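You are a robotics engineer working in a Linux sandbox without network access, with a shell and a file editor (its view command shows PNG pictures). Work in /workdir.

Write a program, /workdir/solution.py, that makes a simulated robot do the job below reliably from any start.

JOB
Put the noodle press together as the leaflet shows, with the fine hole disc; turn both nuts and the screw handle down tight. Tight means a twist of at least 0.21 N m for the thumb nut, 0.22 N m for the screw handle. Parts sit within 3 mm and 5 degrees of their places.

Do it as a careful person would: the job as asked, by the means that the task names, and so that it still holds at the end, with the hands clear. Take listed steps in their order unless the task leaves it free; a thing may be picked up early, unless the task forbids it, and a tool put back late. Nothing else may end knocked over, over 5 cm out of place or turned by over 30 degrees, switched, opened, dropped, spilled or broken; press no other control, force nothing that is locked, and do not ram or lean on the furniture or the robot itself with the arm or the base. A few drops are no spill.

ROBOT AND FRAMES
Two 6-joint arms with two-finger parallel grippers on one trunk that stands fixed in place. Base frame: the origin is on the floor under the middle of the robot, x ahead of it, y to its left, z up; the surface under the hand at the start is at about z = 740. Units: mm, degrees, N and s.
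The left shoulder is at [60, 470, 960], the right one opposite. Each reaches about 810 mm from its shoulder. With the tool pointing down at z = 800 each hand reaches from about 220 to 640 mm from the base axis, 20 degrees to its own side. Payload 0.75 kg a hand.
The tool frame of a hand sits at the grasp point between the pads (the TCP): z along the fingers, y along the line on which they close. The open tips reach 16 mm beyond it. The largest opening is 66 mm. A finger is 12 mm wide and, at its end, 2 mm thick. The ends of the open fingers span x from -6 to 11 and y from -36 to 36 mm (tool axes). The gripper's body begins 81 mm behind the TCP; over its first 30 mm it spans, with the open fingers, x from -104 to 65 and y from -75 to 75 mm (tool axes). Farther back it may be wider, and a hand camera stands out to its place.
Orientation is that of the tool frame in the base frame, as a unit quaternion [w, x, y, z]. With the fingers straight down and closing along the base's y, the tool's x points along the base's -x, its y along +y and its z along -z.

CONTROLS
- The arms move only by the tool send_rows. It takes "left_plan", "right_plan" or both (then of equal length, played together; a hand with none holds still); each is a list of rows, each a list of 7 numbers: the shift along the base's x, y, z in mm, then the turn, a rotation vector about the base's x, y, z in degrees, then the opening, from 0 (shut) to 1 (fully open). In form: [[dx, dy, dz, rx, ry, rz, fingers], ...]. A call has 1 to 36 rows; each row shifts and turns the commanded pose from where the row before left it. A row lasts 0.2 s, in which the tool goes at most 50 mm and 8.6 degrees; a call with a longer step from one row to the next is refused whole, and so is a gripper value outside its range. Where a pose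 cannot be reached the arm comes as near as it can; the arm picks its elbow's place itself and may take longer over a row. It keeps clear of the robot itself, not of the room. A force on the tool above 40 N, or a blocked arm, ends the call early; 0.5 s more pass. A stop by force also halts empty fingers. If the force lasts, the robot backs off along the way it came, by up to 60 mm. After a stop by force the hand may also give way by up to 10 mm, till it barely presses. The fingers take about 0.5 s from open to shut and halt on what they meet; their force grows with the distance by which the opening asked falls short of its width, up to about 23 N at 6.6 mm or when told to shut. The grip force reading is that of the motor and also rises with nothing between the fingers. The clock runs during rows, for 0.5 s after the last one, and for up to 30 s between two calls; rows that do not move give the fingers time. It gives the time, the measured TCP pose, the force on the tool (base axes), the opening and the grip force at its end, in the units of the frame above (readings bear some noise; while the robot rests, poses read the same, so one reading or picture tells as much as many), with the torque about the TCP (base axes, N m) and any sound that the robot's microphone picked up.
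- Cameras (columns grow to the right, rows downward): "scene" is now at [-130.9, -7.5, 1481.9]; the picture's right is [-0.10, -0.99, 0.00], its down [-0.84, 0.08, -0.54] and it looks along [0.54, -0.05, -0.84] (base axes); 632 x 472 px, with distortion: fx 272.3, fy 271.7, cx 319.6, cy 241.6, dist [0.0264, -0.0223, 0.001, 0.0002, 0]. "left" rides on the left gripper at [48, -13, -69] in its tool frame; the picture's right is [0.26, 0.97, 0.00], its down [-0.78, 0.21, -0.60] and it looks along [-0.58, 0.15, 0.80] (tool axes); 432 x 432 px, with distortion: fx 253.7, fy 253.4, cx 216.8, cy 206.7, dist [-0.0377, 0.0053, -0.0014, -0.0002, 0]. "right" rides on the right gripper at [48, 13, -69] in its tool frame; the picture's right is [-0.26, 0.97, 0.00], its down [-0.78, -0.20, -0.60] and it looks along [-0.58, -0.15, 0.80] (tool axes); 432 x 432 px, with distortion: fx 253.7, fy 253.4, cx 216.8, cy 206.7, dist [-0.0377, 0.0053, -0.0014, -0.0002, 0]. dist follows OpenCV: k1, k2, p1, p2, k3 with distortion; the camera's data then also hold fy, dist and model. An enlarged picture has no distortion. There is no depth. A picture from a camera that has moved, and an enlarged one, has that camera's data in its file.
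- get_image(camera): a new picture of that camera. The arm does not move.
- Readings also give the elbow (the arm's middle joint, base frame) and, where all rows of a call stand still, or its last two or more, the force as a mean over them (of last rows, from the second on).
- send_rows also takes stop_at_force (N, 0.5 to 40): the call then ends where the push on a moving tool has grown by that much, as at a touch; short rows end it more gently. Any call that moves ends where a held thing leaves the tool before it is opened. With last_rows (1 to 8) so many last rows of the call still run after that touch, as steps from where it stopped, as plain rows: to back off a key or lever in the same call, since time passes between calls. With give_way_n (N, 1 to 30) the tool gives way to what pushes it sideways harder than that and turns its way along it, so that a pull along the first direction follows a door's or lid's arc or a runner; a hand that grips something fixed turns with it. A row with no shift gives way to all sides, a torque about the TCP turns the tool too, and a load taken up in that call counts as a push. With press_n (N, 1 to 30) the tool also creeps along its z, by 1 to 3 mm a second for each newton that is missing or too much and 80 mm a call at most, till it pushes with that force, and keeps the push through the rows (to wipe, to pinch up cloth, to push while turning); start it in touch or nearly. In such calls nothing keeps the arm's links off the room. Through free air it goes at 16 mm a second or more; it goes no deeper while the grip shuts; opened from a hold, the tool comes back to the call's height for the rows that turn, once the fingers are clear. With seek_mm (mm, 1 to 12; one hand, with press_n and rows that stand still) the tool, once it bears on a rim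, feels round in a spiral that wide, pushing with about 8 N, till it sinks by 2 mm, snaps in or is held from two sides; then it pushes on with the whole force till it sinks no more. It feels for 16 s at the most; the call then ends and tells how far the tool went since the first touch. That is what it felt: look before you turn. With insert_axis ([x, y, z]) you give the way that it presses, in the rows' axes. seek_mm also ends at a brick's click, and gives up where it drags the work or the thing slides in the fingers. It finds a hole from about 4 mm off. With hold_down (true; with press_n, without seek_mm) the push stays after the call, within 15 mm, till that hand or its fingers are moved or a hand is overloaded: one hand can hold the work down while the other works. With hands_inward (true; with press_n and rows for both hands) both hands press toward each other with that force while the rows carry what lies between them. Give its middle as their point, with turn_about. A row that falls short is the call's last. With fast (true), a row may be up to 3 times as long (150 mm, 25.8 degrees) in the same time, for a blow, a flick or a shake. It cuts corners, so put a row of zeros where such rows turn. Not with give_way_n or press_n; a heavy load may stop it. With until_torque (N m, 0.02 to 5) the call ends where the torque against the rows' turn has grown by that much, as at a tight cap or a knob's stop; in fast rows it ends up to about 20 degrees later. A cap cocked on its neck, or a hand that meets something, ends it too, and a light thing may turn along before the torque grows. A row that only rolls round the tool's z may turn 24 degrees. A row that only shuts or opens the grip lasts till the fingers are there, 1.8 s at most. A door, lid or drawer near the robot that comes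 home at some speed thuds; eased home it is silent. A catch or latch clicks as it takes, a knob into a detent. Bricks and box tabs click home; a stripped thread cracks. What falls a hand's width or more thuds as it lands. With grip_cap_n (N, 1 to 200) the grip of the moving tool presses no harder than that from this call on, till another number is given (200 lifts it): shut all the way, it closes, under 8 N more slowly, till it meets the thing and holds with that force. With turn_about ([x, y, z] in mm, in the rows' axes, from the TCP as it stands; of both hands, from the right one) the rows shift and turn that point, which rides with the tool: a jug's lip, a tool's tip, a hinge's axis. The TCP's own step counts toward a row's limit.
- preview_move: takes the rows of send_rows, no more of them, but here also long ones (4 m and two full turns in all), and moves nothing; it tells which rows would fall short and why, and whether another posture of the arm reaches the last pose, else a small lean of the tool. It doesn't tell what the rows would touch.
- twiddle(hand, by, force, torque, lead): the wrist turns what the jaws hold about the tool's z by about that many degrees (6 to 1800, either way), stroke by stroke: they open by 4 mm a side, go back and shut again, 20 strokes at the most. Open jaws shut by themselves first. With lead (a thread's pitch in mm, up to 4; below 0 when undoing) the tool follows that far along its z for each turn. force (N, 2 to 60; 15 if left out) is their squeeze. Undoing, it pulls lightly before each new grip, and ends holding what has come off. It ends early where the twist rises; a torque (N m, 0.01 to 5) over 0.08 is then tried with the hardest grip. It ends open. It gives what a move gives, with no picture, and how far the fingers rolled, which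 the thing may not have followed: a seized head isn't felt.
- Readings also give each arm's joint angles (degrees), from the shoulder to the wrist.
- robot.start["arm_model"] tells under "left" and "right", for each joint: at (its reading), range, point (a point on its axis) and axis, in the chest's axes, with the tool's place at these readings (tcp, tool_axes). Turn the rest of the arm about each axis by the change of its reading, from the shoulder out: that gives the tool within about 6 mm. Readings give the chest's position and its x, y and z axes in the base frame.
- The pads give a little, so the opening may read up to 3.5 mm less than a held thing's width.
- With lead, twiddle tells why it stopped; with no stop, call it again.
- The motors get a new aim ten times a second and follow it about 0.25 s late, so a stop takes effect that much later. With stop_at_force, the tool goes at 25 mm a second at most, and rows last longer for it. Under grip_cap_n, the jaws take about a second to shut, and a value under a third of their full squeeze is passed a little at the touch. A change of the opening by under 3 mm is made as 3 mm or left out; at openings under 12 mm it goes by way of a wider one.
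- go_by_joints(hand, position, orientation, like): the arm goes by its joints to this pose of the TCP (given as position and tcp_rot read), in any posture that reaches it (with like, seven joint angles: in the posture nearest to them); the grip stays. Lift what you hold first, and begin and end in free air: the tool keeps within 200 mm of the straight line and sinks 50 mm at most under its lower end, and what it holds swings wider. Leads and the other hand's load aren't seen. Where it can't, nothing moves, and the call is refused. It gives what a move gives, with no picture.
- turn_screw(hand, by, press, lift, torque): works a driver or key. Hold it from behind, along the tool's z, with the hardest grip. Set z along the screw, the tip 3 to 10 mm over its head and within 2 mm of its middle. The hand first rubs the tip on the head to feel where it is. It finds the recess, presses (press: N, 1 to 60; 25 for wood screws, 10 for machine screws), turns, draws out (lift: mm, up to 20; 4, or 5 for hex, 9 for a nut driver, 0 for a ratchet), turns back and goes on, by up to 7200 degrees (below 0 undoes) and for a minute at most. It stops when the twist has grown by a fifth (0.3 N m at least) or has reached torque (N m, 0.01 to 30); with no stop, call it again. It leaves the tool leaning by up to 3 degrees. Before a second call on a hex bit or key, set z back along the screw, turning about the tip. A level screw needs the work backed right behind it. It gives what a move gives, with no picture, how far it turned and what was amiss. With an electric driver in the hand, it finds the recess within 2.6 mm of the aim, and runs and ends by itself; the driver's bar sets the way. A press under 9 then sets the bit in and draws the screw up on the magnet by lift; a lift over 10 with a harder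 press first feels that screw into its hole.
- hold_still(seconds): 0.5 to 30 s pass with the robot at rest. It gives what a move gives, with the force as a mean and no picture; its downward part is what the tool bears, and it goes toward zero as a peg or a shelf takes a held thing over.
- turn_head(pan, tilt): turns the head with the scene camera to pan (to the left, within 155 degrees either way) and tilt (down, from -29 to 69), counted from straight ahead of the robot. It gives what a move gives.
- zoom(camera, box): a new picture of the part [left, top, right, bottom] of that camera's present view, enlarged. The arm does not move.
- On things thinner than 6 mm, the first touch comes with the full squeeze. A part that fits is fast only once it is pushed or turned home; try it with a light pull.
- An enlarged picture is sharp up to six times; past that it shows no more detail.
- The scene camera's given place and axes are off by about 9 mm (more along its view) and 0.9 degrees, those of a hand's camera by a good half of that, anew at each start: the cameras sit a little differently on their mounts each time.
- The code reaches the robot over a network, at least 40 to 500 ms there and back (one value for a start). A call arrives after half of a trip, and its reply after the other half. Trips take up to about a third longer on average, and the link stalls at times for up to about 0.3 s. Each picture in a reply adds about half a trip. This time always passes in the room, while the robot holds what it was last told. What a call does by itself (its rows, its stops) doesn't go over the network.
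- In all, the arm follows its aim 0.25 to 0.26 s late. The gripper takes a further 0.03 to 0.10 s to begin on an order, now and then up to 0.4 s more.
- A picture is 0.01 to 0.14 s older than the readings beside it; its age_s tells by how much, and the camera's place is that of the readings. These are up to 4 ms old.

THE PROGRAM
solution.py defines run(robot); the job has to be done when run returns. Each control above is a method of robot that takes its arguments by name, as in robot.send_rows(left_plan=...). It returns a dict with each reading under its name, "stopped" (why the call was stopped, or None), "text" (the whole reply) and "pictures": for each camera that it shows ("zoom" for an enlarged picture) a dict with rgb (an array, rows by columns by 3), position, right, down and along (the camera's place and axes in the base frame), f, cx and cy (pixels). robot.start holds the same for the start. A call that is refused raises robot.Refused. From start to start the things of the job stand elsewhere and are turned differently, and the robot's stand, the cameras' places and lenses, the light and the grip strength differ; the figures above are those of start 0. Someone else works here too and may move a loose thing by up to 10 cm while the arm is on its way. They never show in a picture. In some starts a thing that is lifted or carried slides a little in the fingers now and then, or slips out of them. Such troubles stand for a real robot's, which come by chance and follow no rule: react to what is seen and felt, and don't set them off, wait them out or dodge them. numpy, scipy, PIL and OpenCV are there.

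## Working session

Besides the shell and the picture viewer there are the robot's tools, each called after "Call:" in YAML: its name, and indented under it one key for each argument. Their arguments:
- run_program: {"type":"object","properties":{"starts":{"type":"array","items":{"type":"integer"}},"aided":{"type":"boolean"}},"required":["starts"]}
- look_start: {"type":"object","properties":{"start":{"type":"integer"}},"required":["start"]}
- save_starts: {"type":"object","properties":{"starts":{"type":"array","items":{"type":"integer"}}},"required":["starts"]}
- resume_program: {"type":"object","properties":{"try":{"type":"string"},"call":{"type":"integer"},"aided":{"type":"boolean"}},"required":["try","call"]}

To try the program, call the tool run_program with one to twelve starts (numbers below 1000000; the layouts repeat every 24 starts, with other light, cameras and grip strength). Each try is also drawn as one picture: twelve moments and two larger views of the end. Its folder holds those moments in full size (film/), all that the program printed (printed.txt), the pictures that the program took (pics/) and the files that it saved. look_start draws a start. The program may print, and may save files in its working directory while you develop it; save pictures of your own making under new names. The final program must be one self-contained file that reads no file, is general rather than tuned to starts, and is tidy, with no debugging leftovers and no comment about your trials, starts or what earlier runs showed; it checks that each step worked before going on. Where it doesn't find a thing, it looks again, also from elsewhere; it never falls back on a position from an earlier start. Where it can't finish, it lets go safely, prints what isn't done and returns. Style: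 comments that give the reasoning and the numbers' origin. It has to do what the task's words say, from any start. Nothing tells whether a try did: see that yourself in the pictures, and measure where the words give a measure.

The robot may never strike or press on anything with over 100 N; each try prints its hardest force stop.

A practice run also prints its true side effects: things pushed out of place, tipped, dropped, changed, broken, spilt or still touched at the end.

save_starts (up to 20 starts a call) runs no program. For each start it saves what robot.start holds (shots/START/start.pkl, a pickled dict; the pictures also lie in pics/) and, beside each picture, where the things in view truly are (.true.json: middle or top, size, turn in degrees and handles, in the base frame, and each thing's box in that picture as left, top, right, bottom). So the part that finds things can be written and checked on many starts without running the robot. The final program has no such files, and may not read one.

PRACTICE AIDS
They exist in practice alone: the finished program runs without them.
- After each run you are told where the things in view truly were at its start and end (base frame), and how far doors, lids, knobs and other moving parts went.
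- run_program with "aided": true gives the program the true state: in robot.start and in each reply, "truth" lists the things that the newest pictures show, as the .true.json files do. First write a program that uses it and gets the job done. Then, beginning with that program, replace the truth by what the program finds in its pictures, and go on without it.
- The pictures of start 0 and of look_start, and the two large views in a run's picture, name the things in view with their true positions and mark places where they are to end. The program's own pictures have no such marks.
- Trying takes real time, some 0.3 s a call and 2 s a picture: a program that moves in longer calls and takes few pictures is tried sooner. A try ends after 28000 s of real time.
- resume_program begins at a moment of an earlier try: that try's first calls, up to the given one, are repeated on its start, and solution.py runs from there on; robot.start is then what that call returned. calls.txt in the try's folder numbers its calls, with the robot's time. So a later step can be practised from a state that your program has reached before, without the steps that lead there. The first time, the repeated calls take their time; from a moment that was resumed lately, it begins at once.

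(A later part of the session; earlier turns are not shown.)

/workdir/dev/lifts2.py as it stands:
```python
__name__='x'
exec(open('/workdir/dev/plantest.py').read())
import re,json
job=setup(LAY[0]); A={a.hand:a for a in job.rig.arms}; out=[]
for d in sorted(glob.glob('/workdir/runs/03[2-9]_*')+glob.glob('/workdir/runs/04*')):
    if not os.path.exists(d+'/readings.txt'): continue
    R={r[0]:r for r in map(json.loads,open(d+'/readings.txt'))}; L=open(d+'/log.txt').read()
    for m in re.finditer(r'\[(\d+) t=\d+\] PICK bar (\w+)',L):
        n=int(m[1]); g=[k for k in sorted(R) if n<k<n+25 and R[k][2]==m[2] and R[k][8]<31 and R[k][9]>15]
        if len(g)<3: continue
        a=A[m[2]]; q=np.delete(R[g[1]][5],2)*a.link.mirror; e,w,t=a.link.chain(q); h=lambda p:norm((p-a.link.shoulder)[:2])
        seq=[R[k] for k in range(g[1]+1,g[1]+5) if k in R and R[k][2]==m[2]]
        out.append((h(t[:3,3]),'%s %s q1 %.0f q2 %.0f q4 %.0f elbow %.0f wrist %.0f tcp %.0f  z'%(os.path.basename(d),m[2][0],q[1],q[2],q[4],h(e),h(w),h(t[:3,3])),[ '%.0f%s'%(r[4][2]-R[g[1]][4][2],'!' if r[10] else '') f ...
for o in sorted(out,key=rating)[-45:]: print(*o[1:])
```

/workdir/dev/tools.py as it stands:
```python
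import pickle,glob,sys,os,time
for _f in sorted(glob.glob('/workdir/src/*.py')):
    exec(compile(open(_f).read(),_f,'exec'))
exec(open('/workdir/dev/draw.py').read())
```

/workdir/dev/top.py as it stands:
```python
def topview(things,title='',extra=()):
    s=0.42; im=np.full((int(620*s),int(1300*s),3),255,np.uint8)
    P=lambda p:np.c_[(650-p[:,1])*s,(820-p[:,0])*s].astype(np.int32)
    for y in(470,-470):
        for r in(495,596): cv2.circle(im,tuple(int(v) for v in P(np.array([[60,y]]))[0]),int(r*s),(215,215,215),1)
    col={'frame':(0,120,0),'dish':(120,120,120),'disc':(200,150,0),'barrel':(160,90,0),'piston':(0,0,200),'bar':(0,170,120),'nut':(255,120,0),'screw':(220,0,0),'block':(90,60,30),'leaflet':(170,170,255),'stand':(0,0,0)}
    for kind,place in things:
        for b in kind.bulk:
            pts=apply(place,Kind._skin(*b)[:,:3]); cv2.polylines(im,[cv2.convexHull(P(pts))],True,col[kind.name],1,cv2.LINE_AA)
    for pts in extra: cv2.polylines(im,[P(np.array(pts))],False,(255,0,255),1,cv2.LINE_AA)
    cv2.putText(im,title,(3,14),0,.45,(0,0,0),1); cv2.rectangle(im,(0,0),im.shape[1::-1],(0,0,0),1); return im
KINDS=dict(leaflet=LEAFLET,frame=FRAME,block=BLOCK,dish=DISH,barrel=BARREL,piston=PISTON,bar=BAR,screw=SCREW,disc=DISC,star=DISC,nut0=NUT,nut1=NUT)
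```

```bash
cd /workdir; python3 dev/lifts2.py 2>&1 | tail -48; cat dev/plantest.py; cat dev/harness.py
```

```text
034_start0 r q1 32 q2 106 q4 44 elbow 211 wrist 411 tcp 403  z ['21', '245'] dq1 ['-2.5', '-8.6'] F [-1.2, -1.0, -9.9]
042_start52 r q1 32 q2 106 q4 43 elbow 210 wrist 408 tcp 403  z ['18', '246'] dq1 ['-2.6', '-9.5'] F [1.0, -1.1, -10.9]
038_start4 r q1 32 q2 106 q4 43 elbow 210 wrist 409 tcp 403  z ['19', '246'] dq1 ['-2.6', '-10.5'] F [-0.4, -0.3, -11.3]
042_start50 r q1 50 q2 76 q4 88 elbow 269 wrist 511 tcp 411  z ['17', '245', '382'] dq1 ['-2.1', '-16.7', '-19.6'] F [10.1, 3.8, -10.1]
041_start0 r q1 33 q2 104 q4 45 elbow 214 wrist 418 tcp 411  z ['21', '466', '334'] dq1 ['-2.8', '-21.3', '-21.6'] F [0.2, -0.3, -10.4]
034_start6 r q1 35 q2 100 q4 46 elbow 222 wrist 431 tcp 424  z ['18', '248'] dq1 ['-2.4', '-15.5'] F [-1.2, -0.6, -11.3]
042_start54 r q1 35 q2 100 q4 46 elbow 221 wrist 431 tcp 425  z ['19', '246'] dq1 ['-2.5', '-14.4'] F [-1.5, -0.6, -10.8]
038_start6 r q1 35 q2 100 q4 47 elbow 222 wrist 432 tcp 425  z ['19', '343', '245'] dq1 ['-2.6', '-9.7', '-13.6'] F [-0.5, 0.2, -10.4]
038_start5 r q1 32 q2 108 q4 31 elbow 209 wrist 402 tcp 434  z ['19', '40'] dq1 ['-2.7', '20.4'] F [-0.1, 0.4, -11.2]
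034_start5 l q1 31 q2 106 q4 92 elbow 205 wrist 411 tcp 458  z ['2', '1', '1'] dq1 ['0.8', '0.5', '0.7'] F [3.1, 0.6, 4.1]
040_start9 r q1 40 q2 90 q4 50 elbow 240 wrist 469 tcp 467  z ['17', '25', '43'] dq1 ['-2.0', '-3.0', '-10.1'] F [-0.8, -0.4, -10.4]
041_start3 l q1 39 q2 90 q4 50 elbow 236 wrist 469 tcp 470  z ['17', '339'] dq1 ['-1.9', '-25.3'] F [-2.3, -0.4, -10.7]
040_start9 r q1 41 q2 89 q4 51 elbow 242 wrist 472 tcp 470  z ['28!', '27', '360'] dq1 ['-3.2', '-3.2', '-65.7'] F [4.1, 0.5, 0.8]
041_start3 r q1 40 q2 91 q4 48 elbow 237 wrist 466 tcp 473  z ['16', '25', '333'] dq1 ['-1.7', '-2.8', '-19.1'] F [-0.1, 0.3, -9.7]
042_start56 r q1 42 q2 87 q4 52 elbow 243 wrist 477 tcp 473  z ['17', '25', '247'] dq1 ['-2.0', '-2.9', '-19.0'] F [3.2, 1.1, -9.9]
042_start27 r q1 38 q2 94 q4 43 elbow 233 wrist 455 tcp 475  z ['16', '26', '43'] dq1 ['-2.1', '-3.2', '10.0'] F [1.8, -0.2, -11.4]
034_start3 r q1 40 q2 90 q4 48 elbow 239 wrist 469 tcp 476  z ['16', '43'] dq1 ['-1.7', '18.2'] F [-0.7, 0.0, -10.9]
038_start8 r q1 41 q2 87 q4 52 elbow 243 wrist 479 tcp 477  z ['16', '25', '247'] dq1 ['-1.8', '-2.9', '-19.0'] F [-0.2, -0.4, -11.0]
042_start35 r q1 44 q2 83 q4 56 elbow 250 wrist 490 tcp 480  z ['18', '42'] dq1 ['-1.9', '2.8'] F [-0.7, -0.9, -10.3]
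038_start35 r q1 44 q2 82 q4 57 elbow 252 wrist 494 tcp 483  z ['19', '43'] dq1 ['-2.0', '2.5'] F [-1.1, -0.4, -11.0]
041_start9 l q1 43 q2 83 q4 55 elbow 247 wrist 490 tcp 487  z ['19', '370', '326'] dq1 ['-1.9', '-7.4', '-4.4'] F [2.7, -0.1, -10.0]
034_start5 l q1 19 q2 76 q4 75 elbow 155 wrist 453 tcp 493  z ['-22'] dq1 ['1.0'] F [-4.8, 2.1, -5.2]
038_start35 l q1 45 q2 81 q4 56 elbow 254 wrist 498 tcp 494  z ['18', '316', '246'] dq1 ['-1.9', '-11.8', '-20.5'] F [-0.1, 0.9, -10.9]
042_start35 l q1 45 q2 81 q4 56 elbow 254 wrist 498 tcp 494  z ['18', '319', '247'] dq1 ['-1.9', '-11.8', '-20.5'] F [-0.1, 0.0, -9.7]
038_start33 l q1 49 q2 72 q4 59 elbow 265 wrist 523 tcp 522  z ['19', '248', '248'] dq1 ['-2.1', '-23.5', '-23.6'] F [2.4, -4.0, -10.3]
041_start9 r q1 49 q2 72 q4 59 elbow 265 wrist 523 tcp 524  z ['17', '25', '345'] dq1 ['-1.9', '-2.5', '-38.0'] F [-0.6, 0.2, -10.1]
038_start33 r q1 54 q2 62 q4 71 elbow 277 wrist 548 tcp 527  z ['17', '48'] dq1 ['-1.2', '-3.4'] F [1.9, 1.0, -9.8]
038_start33 r q1 47 q2 77 q4 52 elbow 259 wrist 509 tcp 530  z ['14', '35!', '36', '355'] dq1 ['-1.6', '-3.8', '-3.8'] F [6.1, 2.5, -10.3]
038_start5 l q1 49 q2 71 q4 58 elbow 266 wrist 525 tcp 530  z ['16', '28', '299'] dq1 ['-1.4', '-2.9', '-15.0'] F [0.7, 0.1, -10.3]
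040_start9 r q1 50 q2 69 q4 61 elbow 268 wrist 530 tcp 530  z ['15', '27', '238'] dq1 ['-1.7', '-2.6', '-32.9'] F [-0.5, 0.4, -9.6]
034_start9 r q1 50 q2 69 q4 61 elbow 269 wrist 530 tcp 531  z ['16', '46'] dq1 ['-1.7', '1.2'] F [3.0, 2.4, -10.6]
042_start5 l q1 45 q2 81 q4 43 elbow 254 wrist 498 tcp 537  z ['18', '248'] dq1 ['-2.1', '-41.1'] F [3.3, -2.9, -10.1]
034_start9 l q1 56 q2 58 q4 66 elbow 282 wrist 556 tcp 556  z ['19', '247'] dq1 ['-1.4', '-31.8'] F [0.3, -0.1, -10.2]
041_start0 l q1 50 q2 69 q4 51 elbow 268 wrist 530 tcp 564  z ['14', '23', '338'] dq1 ['-1.3', '-2.4', '-5.0'] F [2.8, -2.3, -10.3]
041_start0 l q1 50 q2 69 q4 51 elbow 269 wrist 531 tcp 566  z ['14', '25', '82!'] dq1 ['-1.4', '-2.3', '-7.5'] F [0.7, -0.6, -11.9]
041_start7 l q1 48 q2 73 q4 46 elbow 263 wrist 521 tcp 568  z ['13', '26', '366'] dq1 ['-1.5', '-2.7', '-10.1'] F [2.5, -2.2, -10.3]
042_start27 l q1 55 q2 61 q4 58 elbow 279 wrist 550 tcp 576  z ['16', '25', '274'] dq1 ['-1.4', '-2.6', '-21.3'] F [-1.0, 1.2, -10.4]
038_start10 r q1 52 q2 67 q4 49 elbow 273 wrist 536 tcp 579  z ['14', '24', '246'] dq1 ['-1.6', '-2.5', '-37.1'] F [-0.5, -0.5, -10.3]
034_start3 l q1 54 q2 62 q4 53 elbow 279 wrist 548 tcp 584  z ['13', '248'] dq1 ['-1.3', '-33.2'] F [3.7, -4.3, -11.3]
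038_start2 r q1 56 q2 70 q4 46 elbow 282 wrist 524 tcp 613  z ['11', '23', '305'] dq1 ['-1.9', '-2.9', '-22.1'] F [10.2, 7.3, -11.9]
034_start2 r q1 59 q2 54 q4 54 elbow 288 wrist 563 tcp 614  z ['1', '1!', '4!'] dq1 ['-0.6', '-2.4', '-8.0'] F [21.7, 7.2, -12.5]
042_start50 r q1 55 q2 66 q4 45 elbow 280 wrist 537 tcp 614  z ['9', '26', '39!'] dq1 ['-1.5', '-2.9', '-3.3'] F [10.7, 6.6, -11.2]
038_start5 r q1 53 q2 66 q4 30 elbow 276 wrist 538 tcp 641  z ['0', '2', '2!', '1!'] dq1 ['-0.4', '-0.5', '-0.5'] F [3.9, 3.2, -13.3]
034_start5 l q1 64 q2 51 q4 24 elbow 296 wrist 567 tcp 700  z ['2', '1!', '-1!'] dq1 ['-1.2', '-3.9', '-5.7'] F [17.0, -16.2, -12.3]
042_start5 l q1 68 q2 48 q4 14 elbow 301 wrist 570 tcp 725  z ['0', '7', '7!', '1!'] dq1 ['-1.6', '-1.8', '-1.8'] F [17.7, -14.3, -15.5]
# offline: run the planning logic on layouts, teleporting things
exec(open('/workdir/dev/tools.py').read()); exec(open('/workdir/dev/top.py').read())
exec(open('/workdir/dev/offl.py').read().split("def pano")[0].split('\n',2)[2])
LAY=pickle.load(open('/workdir/dev/lay.pkl','rb')); FK=Fake(24)
def setup(l):
    job=Job(FK); rig=job.rig
    for a in rig.arms: a.q=a.goal=PARK; a.correct(0)
    N=dict(leaflet=job.leaflet,frame=job.frame,block=job.block,dish=job.dish,barrel=job.barrel,piston=job.piston,bar=job.bar,screw=job.screw,disc=job.discs[0],star=job.discs[1],nut0=job.nuts[0],nut1=job.nuts[1])
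    for k,t in N.items(): t.put(None,l[k],flat(1)); rig.things.append(t)
    for d in job.discs:
        s=Thing(rig.belief,STAND); s.put(None,STAND.lying(*d.place[:2,3]),flat(1)); rig.things.append(s)
    return job
def randlay(seed):
    r=np.random.default_rng(seed); l0=LAY[r.integers(12)]; l={k:l0[k] for k in('leaflet','block','disc','star')}
    c=l0['leaflet'][1,3]; cy=l0['star'][1,3]-190; near=l0['star'][0,3]-25
    def fit(k,kind,xs,ys,room):
        for _ in range(2000):
            p=kind.lying(r.uniform(*xs),cy+r.uniform(*ys),r.uniform(0,360)); b=moved_balls(p,kind.balls)
            m=apply(p,kind.shape.middle)
            if b[:,0].min()>near-(15 if k!='screw' else 50) and abs(m[1])<545 and min(norm(m[:2]-(60,y)) for y in(470,-470))<720 and (inv(l['leaflet'])@[*m,1])[2]>40 and Obstacles([(KINDS[n],q) for n,q in l.items()]).room(b,False)>room: l[k]=p; return
        raise Exception(k)
    fit('frame',FRAME,(365,520),(-50,70),15); fit('dish',DISH,(420,620),(280,440),15); fit('bar',BAR,(390,630),(-420,-190),10); fit('screw',SCREW,(280,590),(-350,-40),10)
    fit('barrel',BARREL,(295,660),(-100,300),12); fit('piston',PISTON,(295,630),(-430,-50),12); fit('nut0',NUT,(305,650),(-350,50),10); fit('nut1',NUT,(305,650),(-350,50),10)
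    return l
class Done(Exception): pass
def simulate(n):
    job=setup(LAY[n] if n<12 else randlay(n)); rig=job.rig; F=job.frame; t0=time.time(); out=[]; bad=[]
    rig.near=job.discs[1].place[0,3]-70; G=globals()
    def shift(m): out.append('%s>%d,%d %s%.0f'%(m.thing.name,*m.seat.place[:2,3],m.arm.hand[0],m.cost)); m.thing.put(None,m.seat.place,flat(1))
    def carry(m,w):
        out.append('%s %s%.0f%s'%(m.thing.name,m.arm.hand[0],m.cost,'/t%.0f'%tilt_of(m.grip.hold@pose(turn=(180,0,0))) if m.thing.kind is DISH else '')); m.thing.put(m.seat.parent,m.seat.place,flat(1))
    def drag(rig,F,h): out.append('HAUL %s %d turn %.0f c%.0f'%(h.arm.hand,len(h.path)*10-10,wrap(yaw_of(h.path[-1])-yaw_of(h.path[0])),h.cost)); F.local=h.path[-1]
    def centre(rig,arm,dish,*a):
        o=list(Planner(rig,dish).options(rig.arms)); out.append('(re %s)'%('%.0f'%min(o,key=rating)[0] if o else 'NONE'))
        if not o: bad.append('no repinch%d'%len(job.done))
        if sum(rig.vantage(arm,dish.outline,230,r,but=dish) is not None for r in ((-30, 0, 30), (-150, -120, 120, 150), (-90, -60, 60, 90)))<2: bad.append('few views')
    _r=job.rehearse
    def reh(h=None):
        t=time.time(); r=_r(h)
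        if os.environ.get('V'): print('   reh',h and (h.arm.hand,len(h.path),round(h.cost,1),h.path[-1][:2,3].round(),round(yaw_of(h.path[-1])),[t.name for t in h.in_way]),r[0],round(r[1],1),'%.0fs'%(time.time()-t),flush=True)
        return r
    job.rehearse=reh
    job.shift,job.carry,G['drag'],G['centre'],G['screw_home']=shift,carry,drag,centre,lambda *a:None
    for k in range(40):
        if not job.pending(): break
        thing,seat,w=job.pending()[0]
        try:
            if job.advance(thing,seat,w):
                job.done.append(thing)
                if thing is job.screw: job.doubt_dish()
        except Trouble as t:
            bad.append(str(t)); cv2.imwrite('/tmp/f_%d.png'%n,topview(rig.layout(),'%d %s'%(n,bad),[[(rig.near,-650),(rig.near,650)],ring_of(60,0,5)[:,:2]+thing.middle[:2]])[...,::-1])
            if 'frame' in str(t): break
            thing.put(seat.parent,seat.place,flat(1))
    else: bad.append('LOOP')
    if bad or not os.environ.get('Q'): print(n,'%.0fs'%(time.time()-t0),bad,'; '.join(out),flush=True)
if __name__=='__main__':
  for n in map(int,sys.argv[1:]): simulate(n)
# ======== DEV HARNESS ========
import pickle,time,os,traceback,json,resource,builtins
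exec(open('/workdir/dev/draw.py').read())
LOGF=None
def print(*a,**k):
    global LOGF
    LOGF=LOGF or open('log.txt','a',buffering=1)
    builtins.print(*a,**k,file=LOGF)
def say(*a): builtins.print(*a,flush=True); print(*a)
class Spy:
    def __init__(s,robot): s._r=robot; s.start=robot.start; s.n=0; s.truth={}; s.t=0; s._note(robot.start); s.f=open('readings.txt','a',buffering=1)
    def _note(s,r):
        s.t=r.get('time',s.t)
        if r.get('truth'): s.now=r['truth']; s.truth.update({t['name']+(str(i) if 'nut' in t['name'] else ''):t for i,t in enumerate(r['truth'])})
    def __getattr__(s,name):
        f=getattr(s._r,name)
        if name=='Refused': return f
        def g(**kw):
            s.n+=1; r=f(**kw); s._note(r)
            if name!='zoom':
                h='left' if 'left_plan' in kw else 'right'
                s.f.write(json.dumps([s.n,s.t,h,len(kw.get(h+'_plan',[])),*[r.get(h+'_'+k) for k in('position','joint angles','ft_force','torque','opening','finger_force')],r.get('stopped')])+'\n')
            if r.get('stopped'): print('  !! stop at call',s.n,name,r['stopped'])
            if 'heard' in r.get('text','').lower(): print('  !! sound at',s.n,[l for l in r['text'].split('\n') if 'heard' in l.lower()])
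            return r
        return g
SPY=None; LOGV=[]
_fitted=Rig.fitted
def fitted(self,*a,**k):
    f=_fitted(self,*a,**k); LOGV[:]=[f]; return f
Rig.fitted=fitted
_observe=Rig.observe
def observe(self,view,node,*a,**k):
    before=node.place; cam=view.camera
    ok=_observe(self,view,node,*a,**k); f=LOGV[-1]
    name=getattr(node,'name','fingers'); d=gap(before,f.place)
    tr=''
    if "now" in SPY.__dict__ and node not in self.arms:
        T=[t for t in SPY.now if NAMES.get(t['name']) is node.kind]
        if T:
            t=min(T,key=lambda t:norm(node.middle-t['centre'])); tr=' err %s tilt %.1f/%s'%(np.round(node.middle-t['centre'],1),tilt_of(node.place),t.get('tilt'))
    print('    [%d] %s sees %-7s %s sc %.2f n %d sur %.1f d %s%s'%(SPY.n,cam.name,name,'ok' if ok else 'NO',f.score,f.count,f.surprise,np.round(d,1),tr))
    os.makedirs('ov',exist_ok=True); big=view.width>700
    if not big or not os.path.exists('ov/%04d.pkl'%SPY.n) or not ok:
        pickle.dump(dict(jpg=cv2.imencode('.jpg',view.rgb,[cv2.IMWRITE_JPEG_QUALITY,95])[1],f=view.f,cx=view.cx,cy=view.cy,place=view.place,cam=cam.name,
            things=[(t.kind.name,t.place) for t in self.things],jaws=[(a.opening,a.place) for a in self.arms],name=name,fit=f.place,ok=ok,prior=before,
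            spread=self.belief.expect(node,cam)[1],truth=SPY.__dict__.get('now')),open('ov/%04d.pkl'%SPY.n,'wb'))
    return ok
Rig.observe=observe
_settle=Arm.settle
def settle(self,tool,*a,**k):
    n=SPY.n; _settle(self,tool,*a,**k); print('    settle %s in %d: %s'%(self.hand,SPY.n-n,gap(self.place,tool)))
Arm.settle=settle
def _globals():
    return {k:v for k,v in globals().items() if isinstance(v,(Kind,type)) and getattr(v,'__module__',None)==Kind.__module__}
def checkpoint(job,label=''):
    G=_globals(); ids={id(v):k for k,v in G.items()}; ids.update({id(v.shape):k+'.shape' for k,v in G.items() if isinstance(v,Kind)})
    class P(pickle.Pickler):
        def persistent_id(s,o): return 'robot' if o is job.rig.robot else ids.get(id(o))
    job.rig.last={k:v for k,v in job.rig.last.items() if k!='pictures'}
    with open('ck_%d.pkl'%SPY.n,'wb') as f: P(f).dump(job)
    print('== checkpoint',SPY.n,label,'t=%.0f cpu=%.0f'%(SPY.t,time.process_time()))
def restore(path):
    class U(pickle.Unpickler):
        def persistent_load(s,k): return SPY if k=='robot' else eval(k)
    job=U(open(path,'rb')).load(); SPY.n=int(path.split('_')[-1][:-4])
    r0=[a.read for a in job.rig.arms]
    job.rig.call('hold_still',seconds=0.5)
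    print('restored; arms off by',[gap(r,a.read) for r,a in zip(r0,job.rig.arms)])
    return job
def spy(robot):
    global SPY
    SPY=Spy(robot); return SPY
def truth(*names):
    for t in SPY.__dict__.get('now',[]):
        if any(n in t['name'].split() for n in names) and t['centre'][2]>758 or t['centre'][2]<700: print('    TRUTH',*[v for k,v in t.items() if k not in('box','size')])
def guarded(job,f):
    try: f()
    except Exception:
        checkpoint(job,'CRASH'); raise
np.set_printoptions(precision=1,suppress=True,linewidth=200)
```

```bash
cd /workdir; grep -v "push short" runs/042_start49/log.txt | cut -c1-220 | sed -n 1,110p
```

```text
    [17] scene sees leaflet ok sc 0.65 n 750 sur 1.3 d [-11.2   1.6   8.3   0.    0.1   0.1]
    [17] scene sees frame   ok sc 0.85 n 616 sur 1.0 d [-0.   0.4 -0.2  0.2  0.1  0. ] err [ 5.7 -5.1 -0. ] tilt 0.0/0
    [17] scene sees bar     ok sc 0.85 n 318 sur 0.1 d [ 0.8 -0.5 -1.1  0.  -0.   0. ] err [ 3.  -5.4  6.1] tilt 0.0/0
    [17] scene sees dish    ok sc 0.49 n 262 sur 0.2 d [-0.5 -0.3  0.5  0.   0.   3.7] err [ 7.1 -6.5  0.5] tilt 0.0/0
    [17] scene sees screw   ok sc 0.76 n 123 sur 0.1 d [ 0.6  0.1 -0.7  0.  -0.   0.2] err [ 4.9 -6.1 -0.4] tilt 93.0/93
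    [17] scene sees barrel  ok sc 0.69 n 130 sur 0.2 d [-0.7 -0.1  0.7  0.   0.   3. ] err [ 5.2 -5.9  0. ] tilt 0.0/0
    [17] scene sees block   ok sc 0.83 n 176 sur 0.2 d [-0.5  0.4  1.3  0.   0.   0.1]
    [17] scene sees piston  ok sc 0.75 n 136 sur 0.0 d [ 0.3 -0.1 -0.4 -0.  -0.  -0. ] err [ 5.  -5.9 -5.5] tilt 0.0/0
    [17] scene sees disc    ok sc 0.95 n 61 sur 0.0 d [ 0.   0.  -0.1  0.  -0.   0. ] err [ 5.9 -4.8  0.5] tilt 0.0/0
    [17] scene sees disc    ok sc 0.91 n 62 sur 0.0 d [ 0.1  0.  -0.1  0.  -0.   0. ] err [   1.4 -109.3    0.5] tilt 0.0/0
    [17] scene sees first nut ok sc 0.93 n 43 sur 0.0 d [ 0.1 -0.1 -0.1  0.   0.  -0. ] err [ 2.7 -6.2  1.9] tilt 0.0/0
    [17] scene sees second nut ok sc 0.86 n 46 sur 0.0 d [-0.  -0.  -0.1  0.   0.  -0. ] err [ 3.1 -5.8  1.9] tilt 0.0/0
    holes 37
    holes 6
    [20] left sees fingers ok sc 0.72 n 264 sur 17.3 d [-6.7  1.1 12.8 -0.2 -0.   0.1]
    [22] left sees fingers ok sc 0.79 n 255 sur 0.3 d [ 0.1 -0.1 -0.2  0.   0.   0. ]
    [24] left sees fingers ok sc 0.86 n 197 sur 3.0 d [ 0.1 -0.  -0.4 -0.1 -0.  -0.3]
    [26] left sees frame   ok sc 0.79 n 471 sur 5.9 d [-25.2  -7.7  -0.6  -2.5   3.1   0.9] err [ 3.8  2.7 -0. ] tilt 0.0/0
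    [26] left sees leaflet ok sc 0.77 n 464 sur 0.6 d [-0.8 -1.   0.8 -0.1  0.  -0.2]
    [26] left sees bar     ok sc 0.60 n 34 sur 0.2 d [ 0.5  0.3 -0.5  0.  -0.   0. ] err [2.  2.7 6.1] tilt 0.0/0
    [26] left sees screw   ok sc 0.65 n 48 sur 0.1 d [ 0.7  0.1 -0.   0.  -0.  -0. ] err [ 3.7  2.4 -0.4] tilt 93.0/93
    [26] left sees barrel  ok sc 0.81 n 56 sur 0.1 d [0.  0.4 0.  0.  0.  0.1] err [3. 3. 0.] tilt 0.0/0
    [26] left sees block   NO sc 0.00 n 0 sur 0.0 d [0. 0. 0. 0. 0. 0.]
    [26] left sees piston  ok sc 0.73 n 50 sur 0.1 d [ 0.   0.2 -0.1 -0.  -0.  -0. ] err [ 3.5  2.4 -5.5] tilt 0.0/0
    [26] left sees disc    ok sc 0.90 n 33 sur 0.2 d [ 0.6  0.1 -0.2 -0.  -0.   1.6] err [3.5 3.1 0.5] tilt 0.0/0
    [26] left sees first nut ok sc 0.93 n 16 sur 0.0 d [ 0.2  0.2 -0.1  0.  -0.   0. ] err [1.9 2.8 1.9] tilt 0.0/0
    [26] left sees second nut ok sc 0.84 n 17 sur 0.0 d [ 0.   0.1 -0.1  0.  -0.  -0. ] err [2.  3.  1.9] tilt 0.0/0
    [28] left sees frame   ok sc 0.75 n 452 sur 1.4 d [ 1.2 -2.5  0.1 -0.4 -0.2 -0.1] err [ 3.   3.7 -0. ] tilt 0.0/0
    [28] left sees dish    ok sc 0.71 n 87 sur 0.1 d [-0.2 -0.5 -0.4 -0.   0.  -0.2] err [3.1 2.8 0.5] tilt 0.0/0
    [28] left sees screw   ok sc 0.71 n 56 sur 0.0 d [ 0.3  0.  -0.1 -0.  -0.   0. ] err [ 3.3  3.4 -0.4] tilt 93.0/93
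    [28] left sees barrel  ok sc 0.80 n 50 sur 0.0 d [ 0.2 -0.1 -0.  -0.  -0.   0.1] err [ 2.3  4.1 -0. ] tilt 0.0/0
    [28] left sees piston  ok sc 0.64 n 68 sur 0.0 d [-0.   0.1 -0.   0.  -0.   0. ] err [ 2.9  3.1 -5.5] tilt 0.0/0
    [28] left sees disc    NO sc 0.88 n 8 sur 0.0 d [-0.2 -0.1 -0.1 -0.  -0.   0. ] err [2.5 4.2 0.5] tilt 0.0/0
    [28] left sees disc    ok sc 0.75 n 24 sur 0.0 d [ 0.1 -0.1 -0.1 -0.  -0.  -0.1] err [2.5 3.6 0.5] tilt 0.0/0
    [28] left sees first nut ok sc 0.84 n 22 sur 0.1 d [ 0.3  0.3 -0.1  0.  -0.   0. ] err [1.7 3.9 1.9] tilt 0.0/0
    [28] left sees second nut ok sc 0.85 n 23 sur 0.1 d [ 0.3  0.1 -0.  -0.  -0.   0. ] err [1.8 3.9 1.9] tilt 0.0/0
    [32] right sees fingers ok sc 0.75 n 229 sur 2.4 d [-0.9 -0.7  4.8 -0.2 -0.1  0. ]
    [34] right sees fingers ok sc 0.79 n 225 sur 0.9 d [ 0.5  0.1 -1.1 -0.  -0.   0. ]
    [36] right sees fingers ok sc 0.86 n 193 sur 0.9 d [ 0.1 -0.  -0.3  0.  -0.1  0. ]
    [38] right sees frame   ok sc 0.82 n 437 sur 3.3 d [14.  -0.6  3.5 -0.5 -3.   0.4] err [ 0.4  2.7 -0. ] tilt 0.0/0
    [38] right sees dish    ok sc 0.82 n 76 sur 0.0 d [-0.  -0.1  0.4  0.  -0.  -0. ] err [1.8 0.8 0.5] tilt 0.0/0
    [38] right sees screw   ok sc 0.70 n 63 sur 0.0 d [-0.  -0.1 -0.1  0.   0.  -0. ] err [ 0.1  1.6 -0.4] tilt 93.0/93
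    [38] right sees barrel  ok sc 0.92 n 30 sur 0.0 d [ 0.2 -0.1 -0.  -0.  -0.   0. ] err [ 0.2  2.2 -0. ] tilt 0.0/0
    [38] right sees piston  ok sc 0.67 n 79 sur 0.0 d [-0.  -0.1  0.1 -0.   0.  -0. ] err [-0.2  2.  -5.5] tilt 0.0/0
    [38] right sees disc    ok sc 0.97 n 12 sur 0.1 d [-0.2 -0.2 -0.2 -0.  -0.   0. ] err [0.7 2.9 0.5] tilt 0.0/0
    [38] right sees disc    ok sc 0.95 n 15 sur 0.0 d [ 0.1 -0.1 -0.1 -0.  -0.  -0.1] err [0.5 2.6 0.5] tilt 0.0/0
    [40] right sees frame   ok sc 0.86 n 450 sur 0.3 d [-1.5  0.2  0.2  0.   0.1  0.1] err [ 0.2  2.5 -0. ] tilt 0.0/0
    [40] right sees dish    ok sc 0.65 n 102 sur 0.4 d [ 1.  -0.9 -0.3 -0.  -0.  -0.1] err [1.8 0.7 0.5] tilt 0.0/0
    [40] right sees barrel  ok sc 0.87 n 65 sur 0.1 d [ 0.1 -0.3 -0.1 -0.   0.  -0. ] err [ 0.1  2.1 -0. ] tilt 0.0/0
    [40] right sees piston  ok sc 0.71 n 74 sur 0.4 d [ 0.1  0.3 -0.4  0.  -0.   3.8] err [-0.2  2.  -5.5] tilt 0.0/0
    [40] right sees disc    ok sc 0.78 n 19 sur 0.0 d [ 0.1 -0.1 -0.1 -0.  -0.  -0. ] err [0.6 2.8 0.5] tilt 0.0/0
    [40] right sees disc    ok sc 0.93 n 22 sur 0.0 d [ 0.1  0.1 -0.1 -0.  -0.  -0. ] err [0.5 2.5 0.5] tilt 0.0/0
[40 t=72] WOKE near 277.0 missing []
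    [56] scene sees frame   ok sc 0.86 n 616 sur 0.3 d [ 1.  -0.1 -0.8  0.   0.  -0. ] err [ 0.3  2.4 -0. ] tilt 0.0/0
    [56] scene sees bar     ok sc 0.94 n 266 sur 0.1 d [ 0.4 -0.4 -0.9  0.   0.   0. ] err [-2.3  2.2  6.1] tilt 0.0/0
    [56] scene sees dish    ok sc 0.78 n 263 sur 1.6 d [-2.9 -1.2  3.   0.  -0.   1.5] err [1.3 0.4 0.5] tilt 0.0/0
    [56] scene sees screw   ok sc 0.81 n 124 sur 0.2 d [ 0.1 -0.1 -0.7  0.  -0.  -0. ] err [-0.3  1.5 -0.4] tilt 93.0/93
    [56] scene sees barrel  ok sc 0.82 n 131 sur 0.4 d [-1.6 -0.4  1.5  0.  -0.  -0.1] err [-0.2  1.8  0. ] tilt 0.0/0
    [56] scene sees block   ok sc 0.83 n 176 sur 0.3 d [-0.8  0.6  1.3  0.   0.  -0. ]
    [56] scene sees piston  ok sc 0.77 n 136 sur 0.1 d [ 0.3 -0.1 -0.3 -0.  -0.  -0. ] err [-0.3  1.8 -5.5] tilt 0.0/0
    [56] scene sees disc    ok sc 0.94 n 61 sur 0.0 d [ 0.2  0.2 -0.1  0.  -0.   0. ] err [0.5 2.6 0.5] tilt 0.0/0
    [56] scene sees disc    ok sc 0.91 n 62 sur 0.0 d [-0.2  0.  -0.2  0.  -0.   0. ] err [  -3.8 -101.7    0.5] tilt 0.0/0
    [56] scene sees first nut ok sc 0.91 n 43 sur 0.0 d [-0.1 -0.2 -0.1  0.   0.  -0. ] err [-2.3  1.8  1.9] tilt 0.0/0
    [56] scene sees second nut ok sc 0.83 n 46 sur 0.0 d [-0.1 -0.2 -0.1  0.   0.  -0. ] err [-1.9  2.1  1.9] tilt 0.0/0
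== checkpoint 56 dish t=80 cpu=22
  rehearsed None 3 26.8
  rehearsed ('left', 7) 0 81.0
  rehearsed ('left', 7) 0 80.9
  rehearsed ('right', 25) 8 25.7
  rehearsed ('right', 23) 0 70.0
  rehearsed ('right', 29) 0 94.5
[56 t=80] PICK piston right from [358.7 -67.2 740. ] tilt 0 w 17.8 back False
    [59] right sees piston  ok sc 0.69 n 346 sur 2.2 d [-0.7  0.9  1.   0.  -0.5  2.7] err [-0.8  1.9 -5.5] tilt 0.1/0
    [61] right sees piston  ok sc 0.75 n 346 sur 0.4 d [-0.3 -0.   0.3  0.1 -0.1 -1.1] err [-1.1  1.8 -5.5] tilt 0.1/0
    settle right in 3: [-0.4  0.1 -0.2 -0.1 -0.   0. ]
    [65] right sees piston  ok sc 0.73 n 346 sur 0.3 d [ 0.2  0.1 -0.1  0.  -0.1 -0. ] err [-1.   1.9 -5.5] tilt 0.2/0
[68 t=142]   grasped right 17.2 23.9
    [70] right sees piston  ok sc 0.73 n 314 sur 0.1 d [ 0.6 -0.2 -0.1  0.1 -0.1  0. ] err [-1.1  2.1 -5.8] tilt 0.3/0
[70 t=144]   picked 17.2 24.1 in hand [ 0.2  0.2 -0.2 -0.1  0.1  0.2]
[70 t=144] LAY piston [ 502.9 -315.   740. ]
    [72] right sees piston  ok sc 0.73 n 314 sur 0.1 d [-0.1  0.2  0.3  0.1 -0.  -0. ] err [-1.2  0.9 -6.7] tilt 0.3/0
[74 t=154]   let go piston None tilt 0.3 tool None
    [78] right sees piston  ok sc 0.79 n 347 sur 2.2 d [-0.1 -0.4  0.8 -0.3 -0.4  0.1] err [-2.2  1.7 -5.5] tilt 0.1/0
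[78 t=159] HAUL right -75.0 23 [ -67.9 -149.7    0.     0.     0.    69.7] ['piston']
[78 t=159]  PULL 12 [-48.  -61.    0.    0.    0.   38.8] cost 6.3
    [81] right sees frame   ok sc 0.88 n 356 sur 1.7 d [-2.2  1.4  0.8  0.3  0.2  0.3] err [-0.4  2.3 -0. ] tilt 0.1/0
    settle right in 1: [-0.7 -0.1  1.7  0.2 -0.1  0.2]
    [83] right sees frame   ok sc 0.89 n 325 sur 0.0 d [ 0.  -0.   0.2  0.   0.   0. ] err [-0.4  2.2 -0. ] tilt 0.1/0
    [87] right sees frame   ok sc 0.78 n 239 sur 0.1 d [ 0.3 -0.9  0.2  0.   0.1 -0.6] err [-1.2  2.2  0.1] tilt 0.2/0
    [89] right sees frame   ok sc 0.83 n 272 sur 0.5 d [ 1.1 -1.4  0.3  0.  -0.  -1.1] err [-1.3  2.6  0.2] tilt 0.2/0
    [91] right sees frame   ok sc 0.86 n 299 sur 0.4 d [ 1.3 -1.4 -0.1  0.1 -0.  -0.7] err [-1.5  2.9  0.2] tilt 0.2/0
    [93] right sees frame   ok sc 0.83 n 330 sur 0.2 d [ 1.  -0.9  0.1 -0.   0.  -0.4] err [-1.5  2.9  0.2] tilt 0.2/0
    [95] right sees frame   ok sc 0.85 n 335 sur 0.3 d [ 1.1 -0.8 -0.1 -0.  -0.  -1. ] err [-1.   3.2  0.2] tilt 0.2/0
    [97] right sees frame   ok sc 0.84 n 340 sur 0.0 d [ 0.5 -0.2 -0.   0.  -0.  -0.1] err [-1.8  3.3  0.1] tilt 0.2/0
    [101] right sees frame   ok sc 0.80 n 468 sur 0.6 d [-0.5 -0.9 -0.3  0.1  0.2  0.5] err [-1.   2.5 -0. ] tilt 0.0/0
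[101 t=196]   pulled [ 2.9 -5.6 -0.   0.  -0.  -1.6]
[101 t=196]  PULL 12 [-20.4 -83.5   0.    0.    0.   30.7] cost 3.2
    [103] right sees frame   ok sc 0.91 n 347 sur 0.3 d [-0.5 -0.7  0.1  0.   0.1 -0. ] err [-1.2  2.2 -0. ] tilt 0.1/0
    settle right in 1: [ 0.1 -0.7 -1.4 -0.3  0.3  0.2]
    [105] right sees frame   ok sc 0.83 n 326 sur 0.1 d [ 0.2 -0.2  0.1 -0.   0.  -0. ] err [-1.1  2.1 -0. ] tilt 0.1/0
    [109] right sees frame   ok sc 0.92 n 197 sur 0.5 d [1.9 0.7 0.1 0.1 0.  1. ] err [-2.1  2.3  0. ] tilt 0.1/0
    [111] right sees frame   ok sc 0.79 n 187 sur 1.2 d [ 1.9  0.7 -0.6 -0.7  0.   1.4] err [-2.5  3.7 -0.3] tilt 0.6/0
    [113] right sees frame   ok sc 0.80 n 198 sur 0.2 d [ 1.1 -0.6 -0.4  0.   0.1 -0.1] err [-2.3  3.3 -0.5] tilt 0.6/0
    [115] right sees frame   ok sc 0.80 n 230 sur 0.1 d [ 0.9 -0.   0.   0.   0.   0. ] err [-2.4  3.5 -0.5] tilt 0.5/0
    [117] right sees frame   ok sc 0.82 n 265 sur 2.5 d [ 1.9 -1.1 -1.9 -0.4 -0.2  0.6] err [-3.2  3.6 -1.8] tilt 0.9/0
    [119] right sees frame   ok sc 0.86 n 274 sur 0.2 d [ 0.  -0.4 -0.5  0.   0.1  0.2] err [-3.1  3.  -2.2] tilt 0.9/0
    [121] right sees frame   ok sc 0.83 n 275 sur 0.0 d [ 0.  -0.  -0.2 -0.  -0.  -0. ] err [-3.1  3.3 -2.4] tilt 0.9/0
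    [123] right sees frame   ok sc 0.81 n 281 sur 0.0 d [ 0.2  0.2  0.1 -0.   0.  -0.1] err [-2.9  3.4 -2.3] tilt 0.9/0
    [125] right sees frame   ok sc 0.81 n 281 sur 0.0 d [ 0.1  0.3 -0.  -0.  -0.  -0. ] err [-2.7  4.1 -2.4] tilt 0.9/0
    [129] right sees frame   ok sc 0.83 n 424 sur 0.2 d [-0.3  0.2  0.1  0.   0.1 -0.2] err [-2.3  2.4 -0. ] tilt 0.0/0
```

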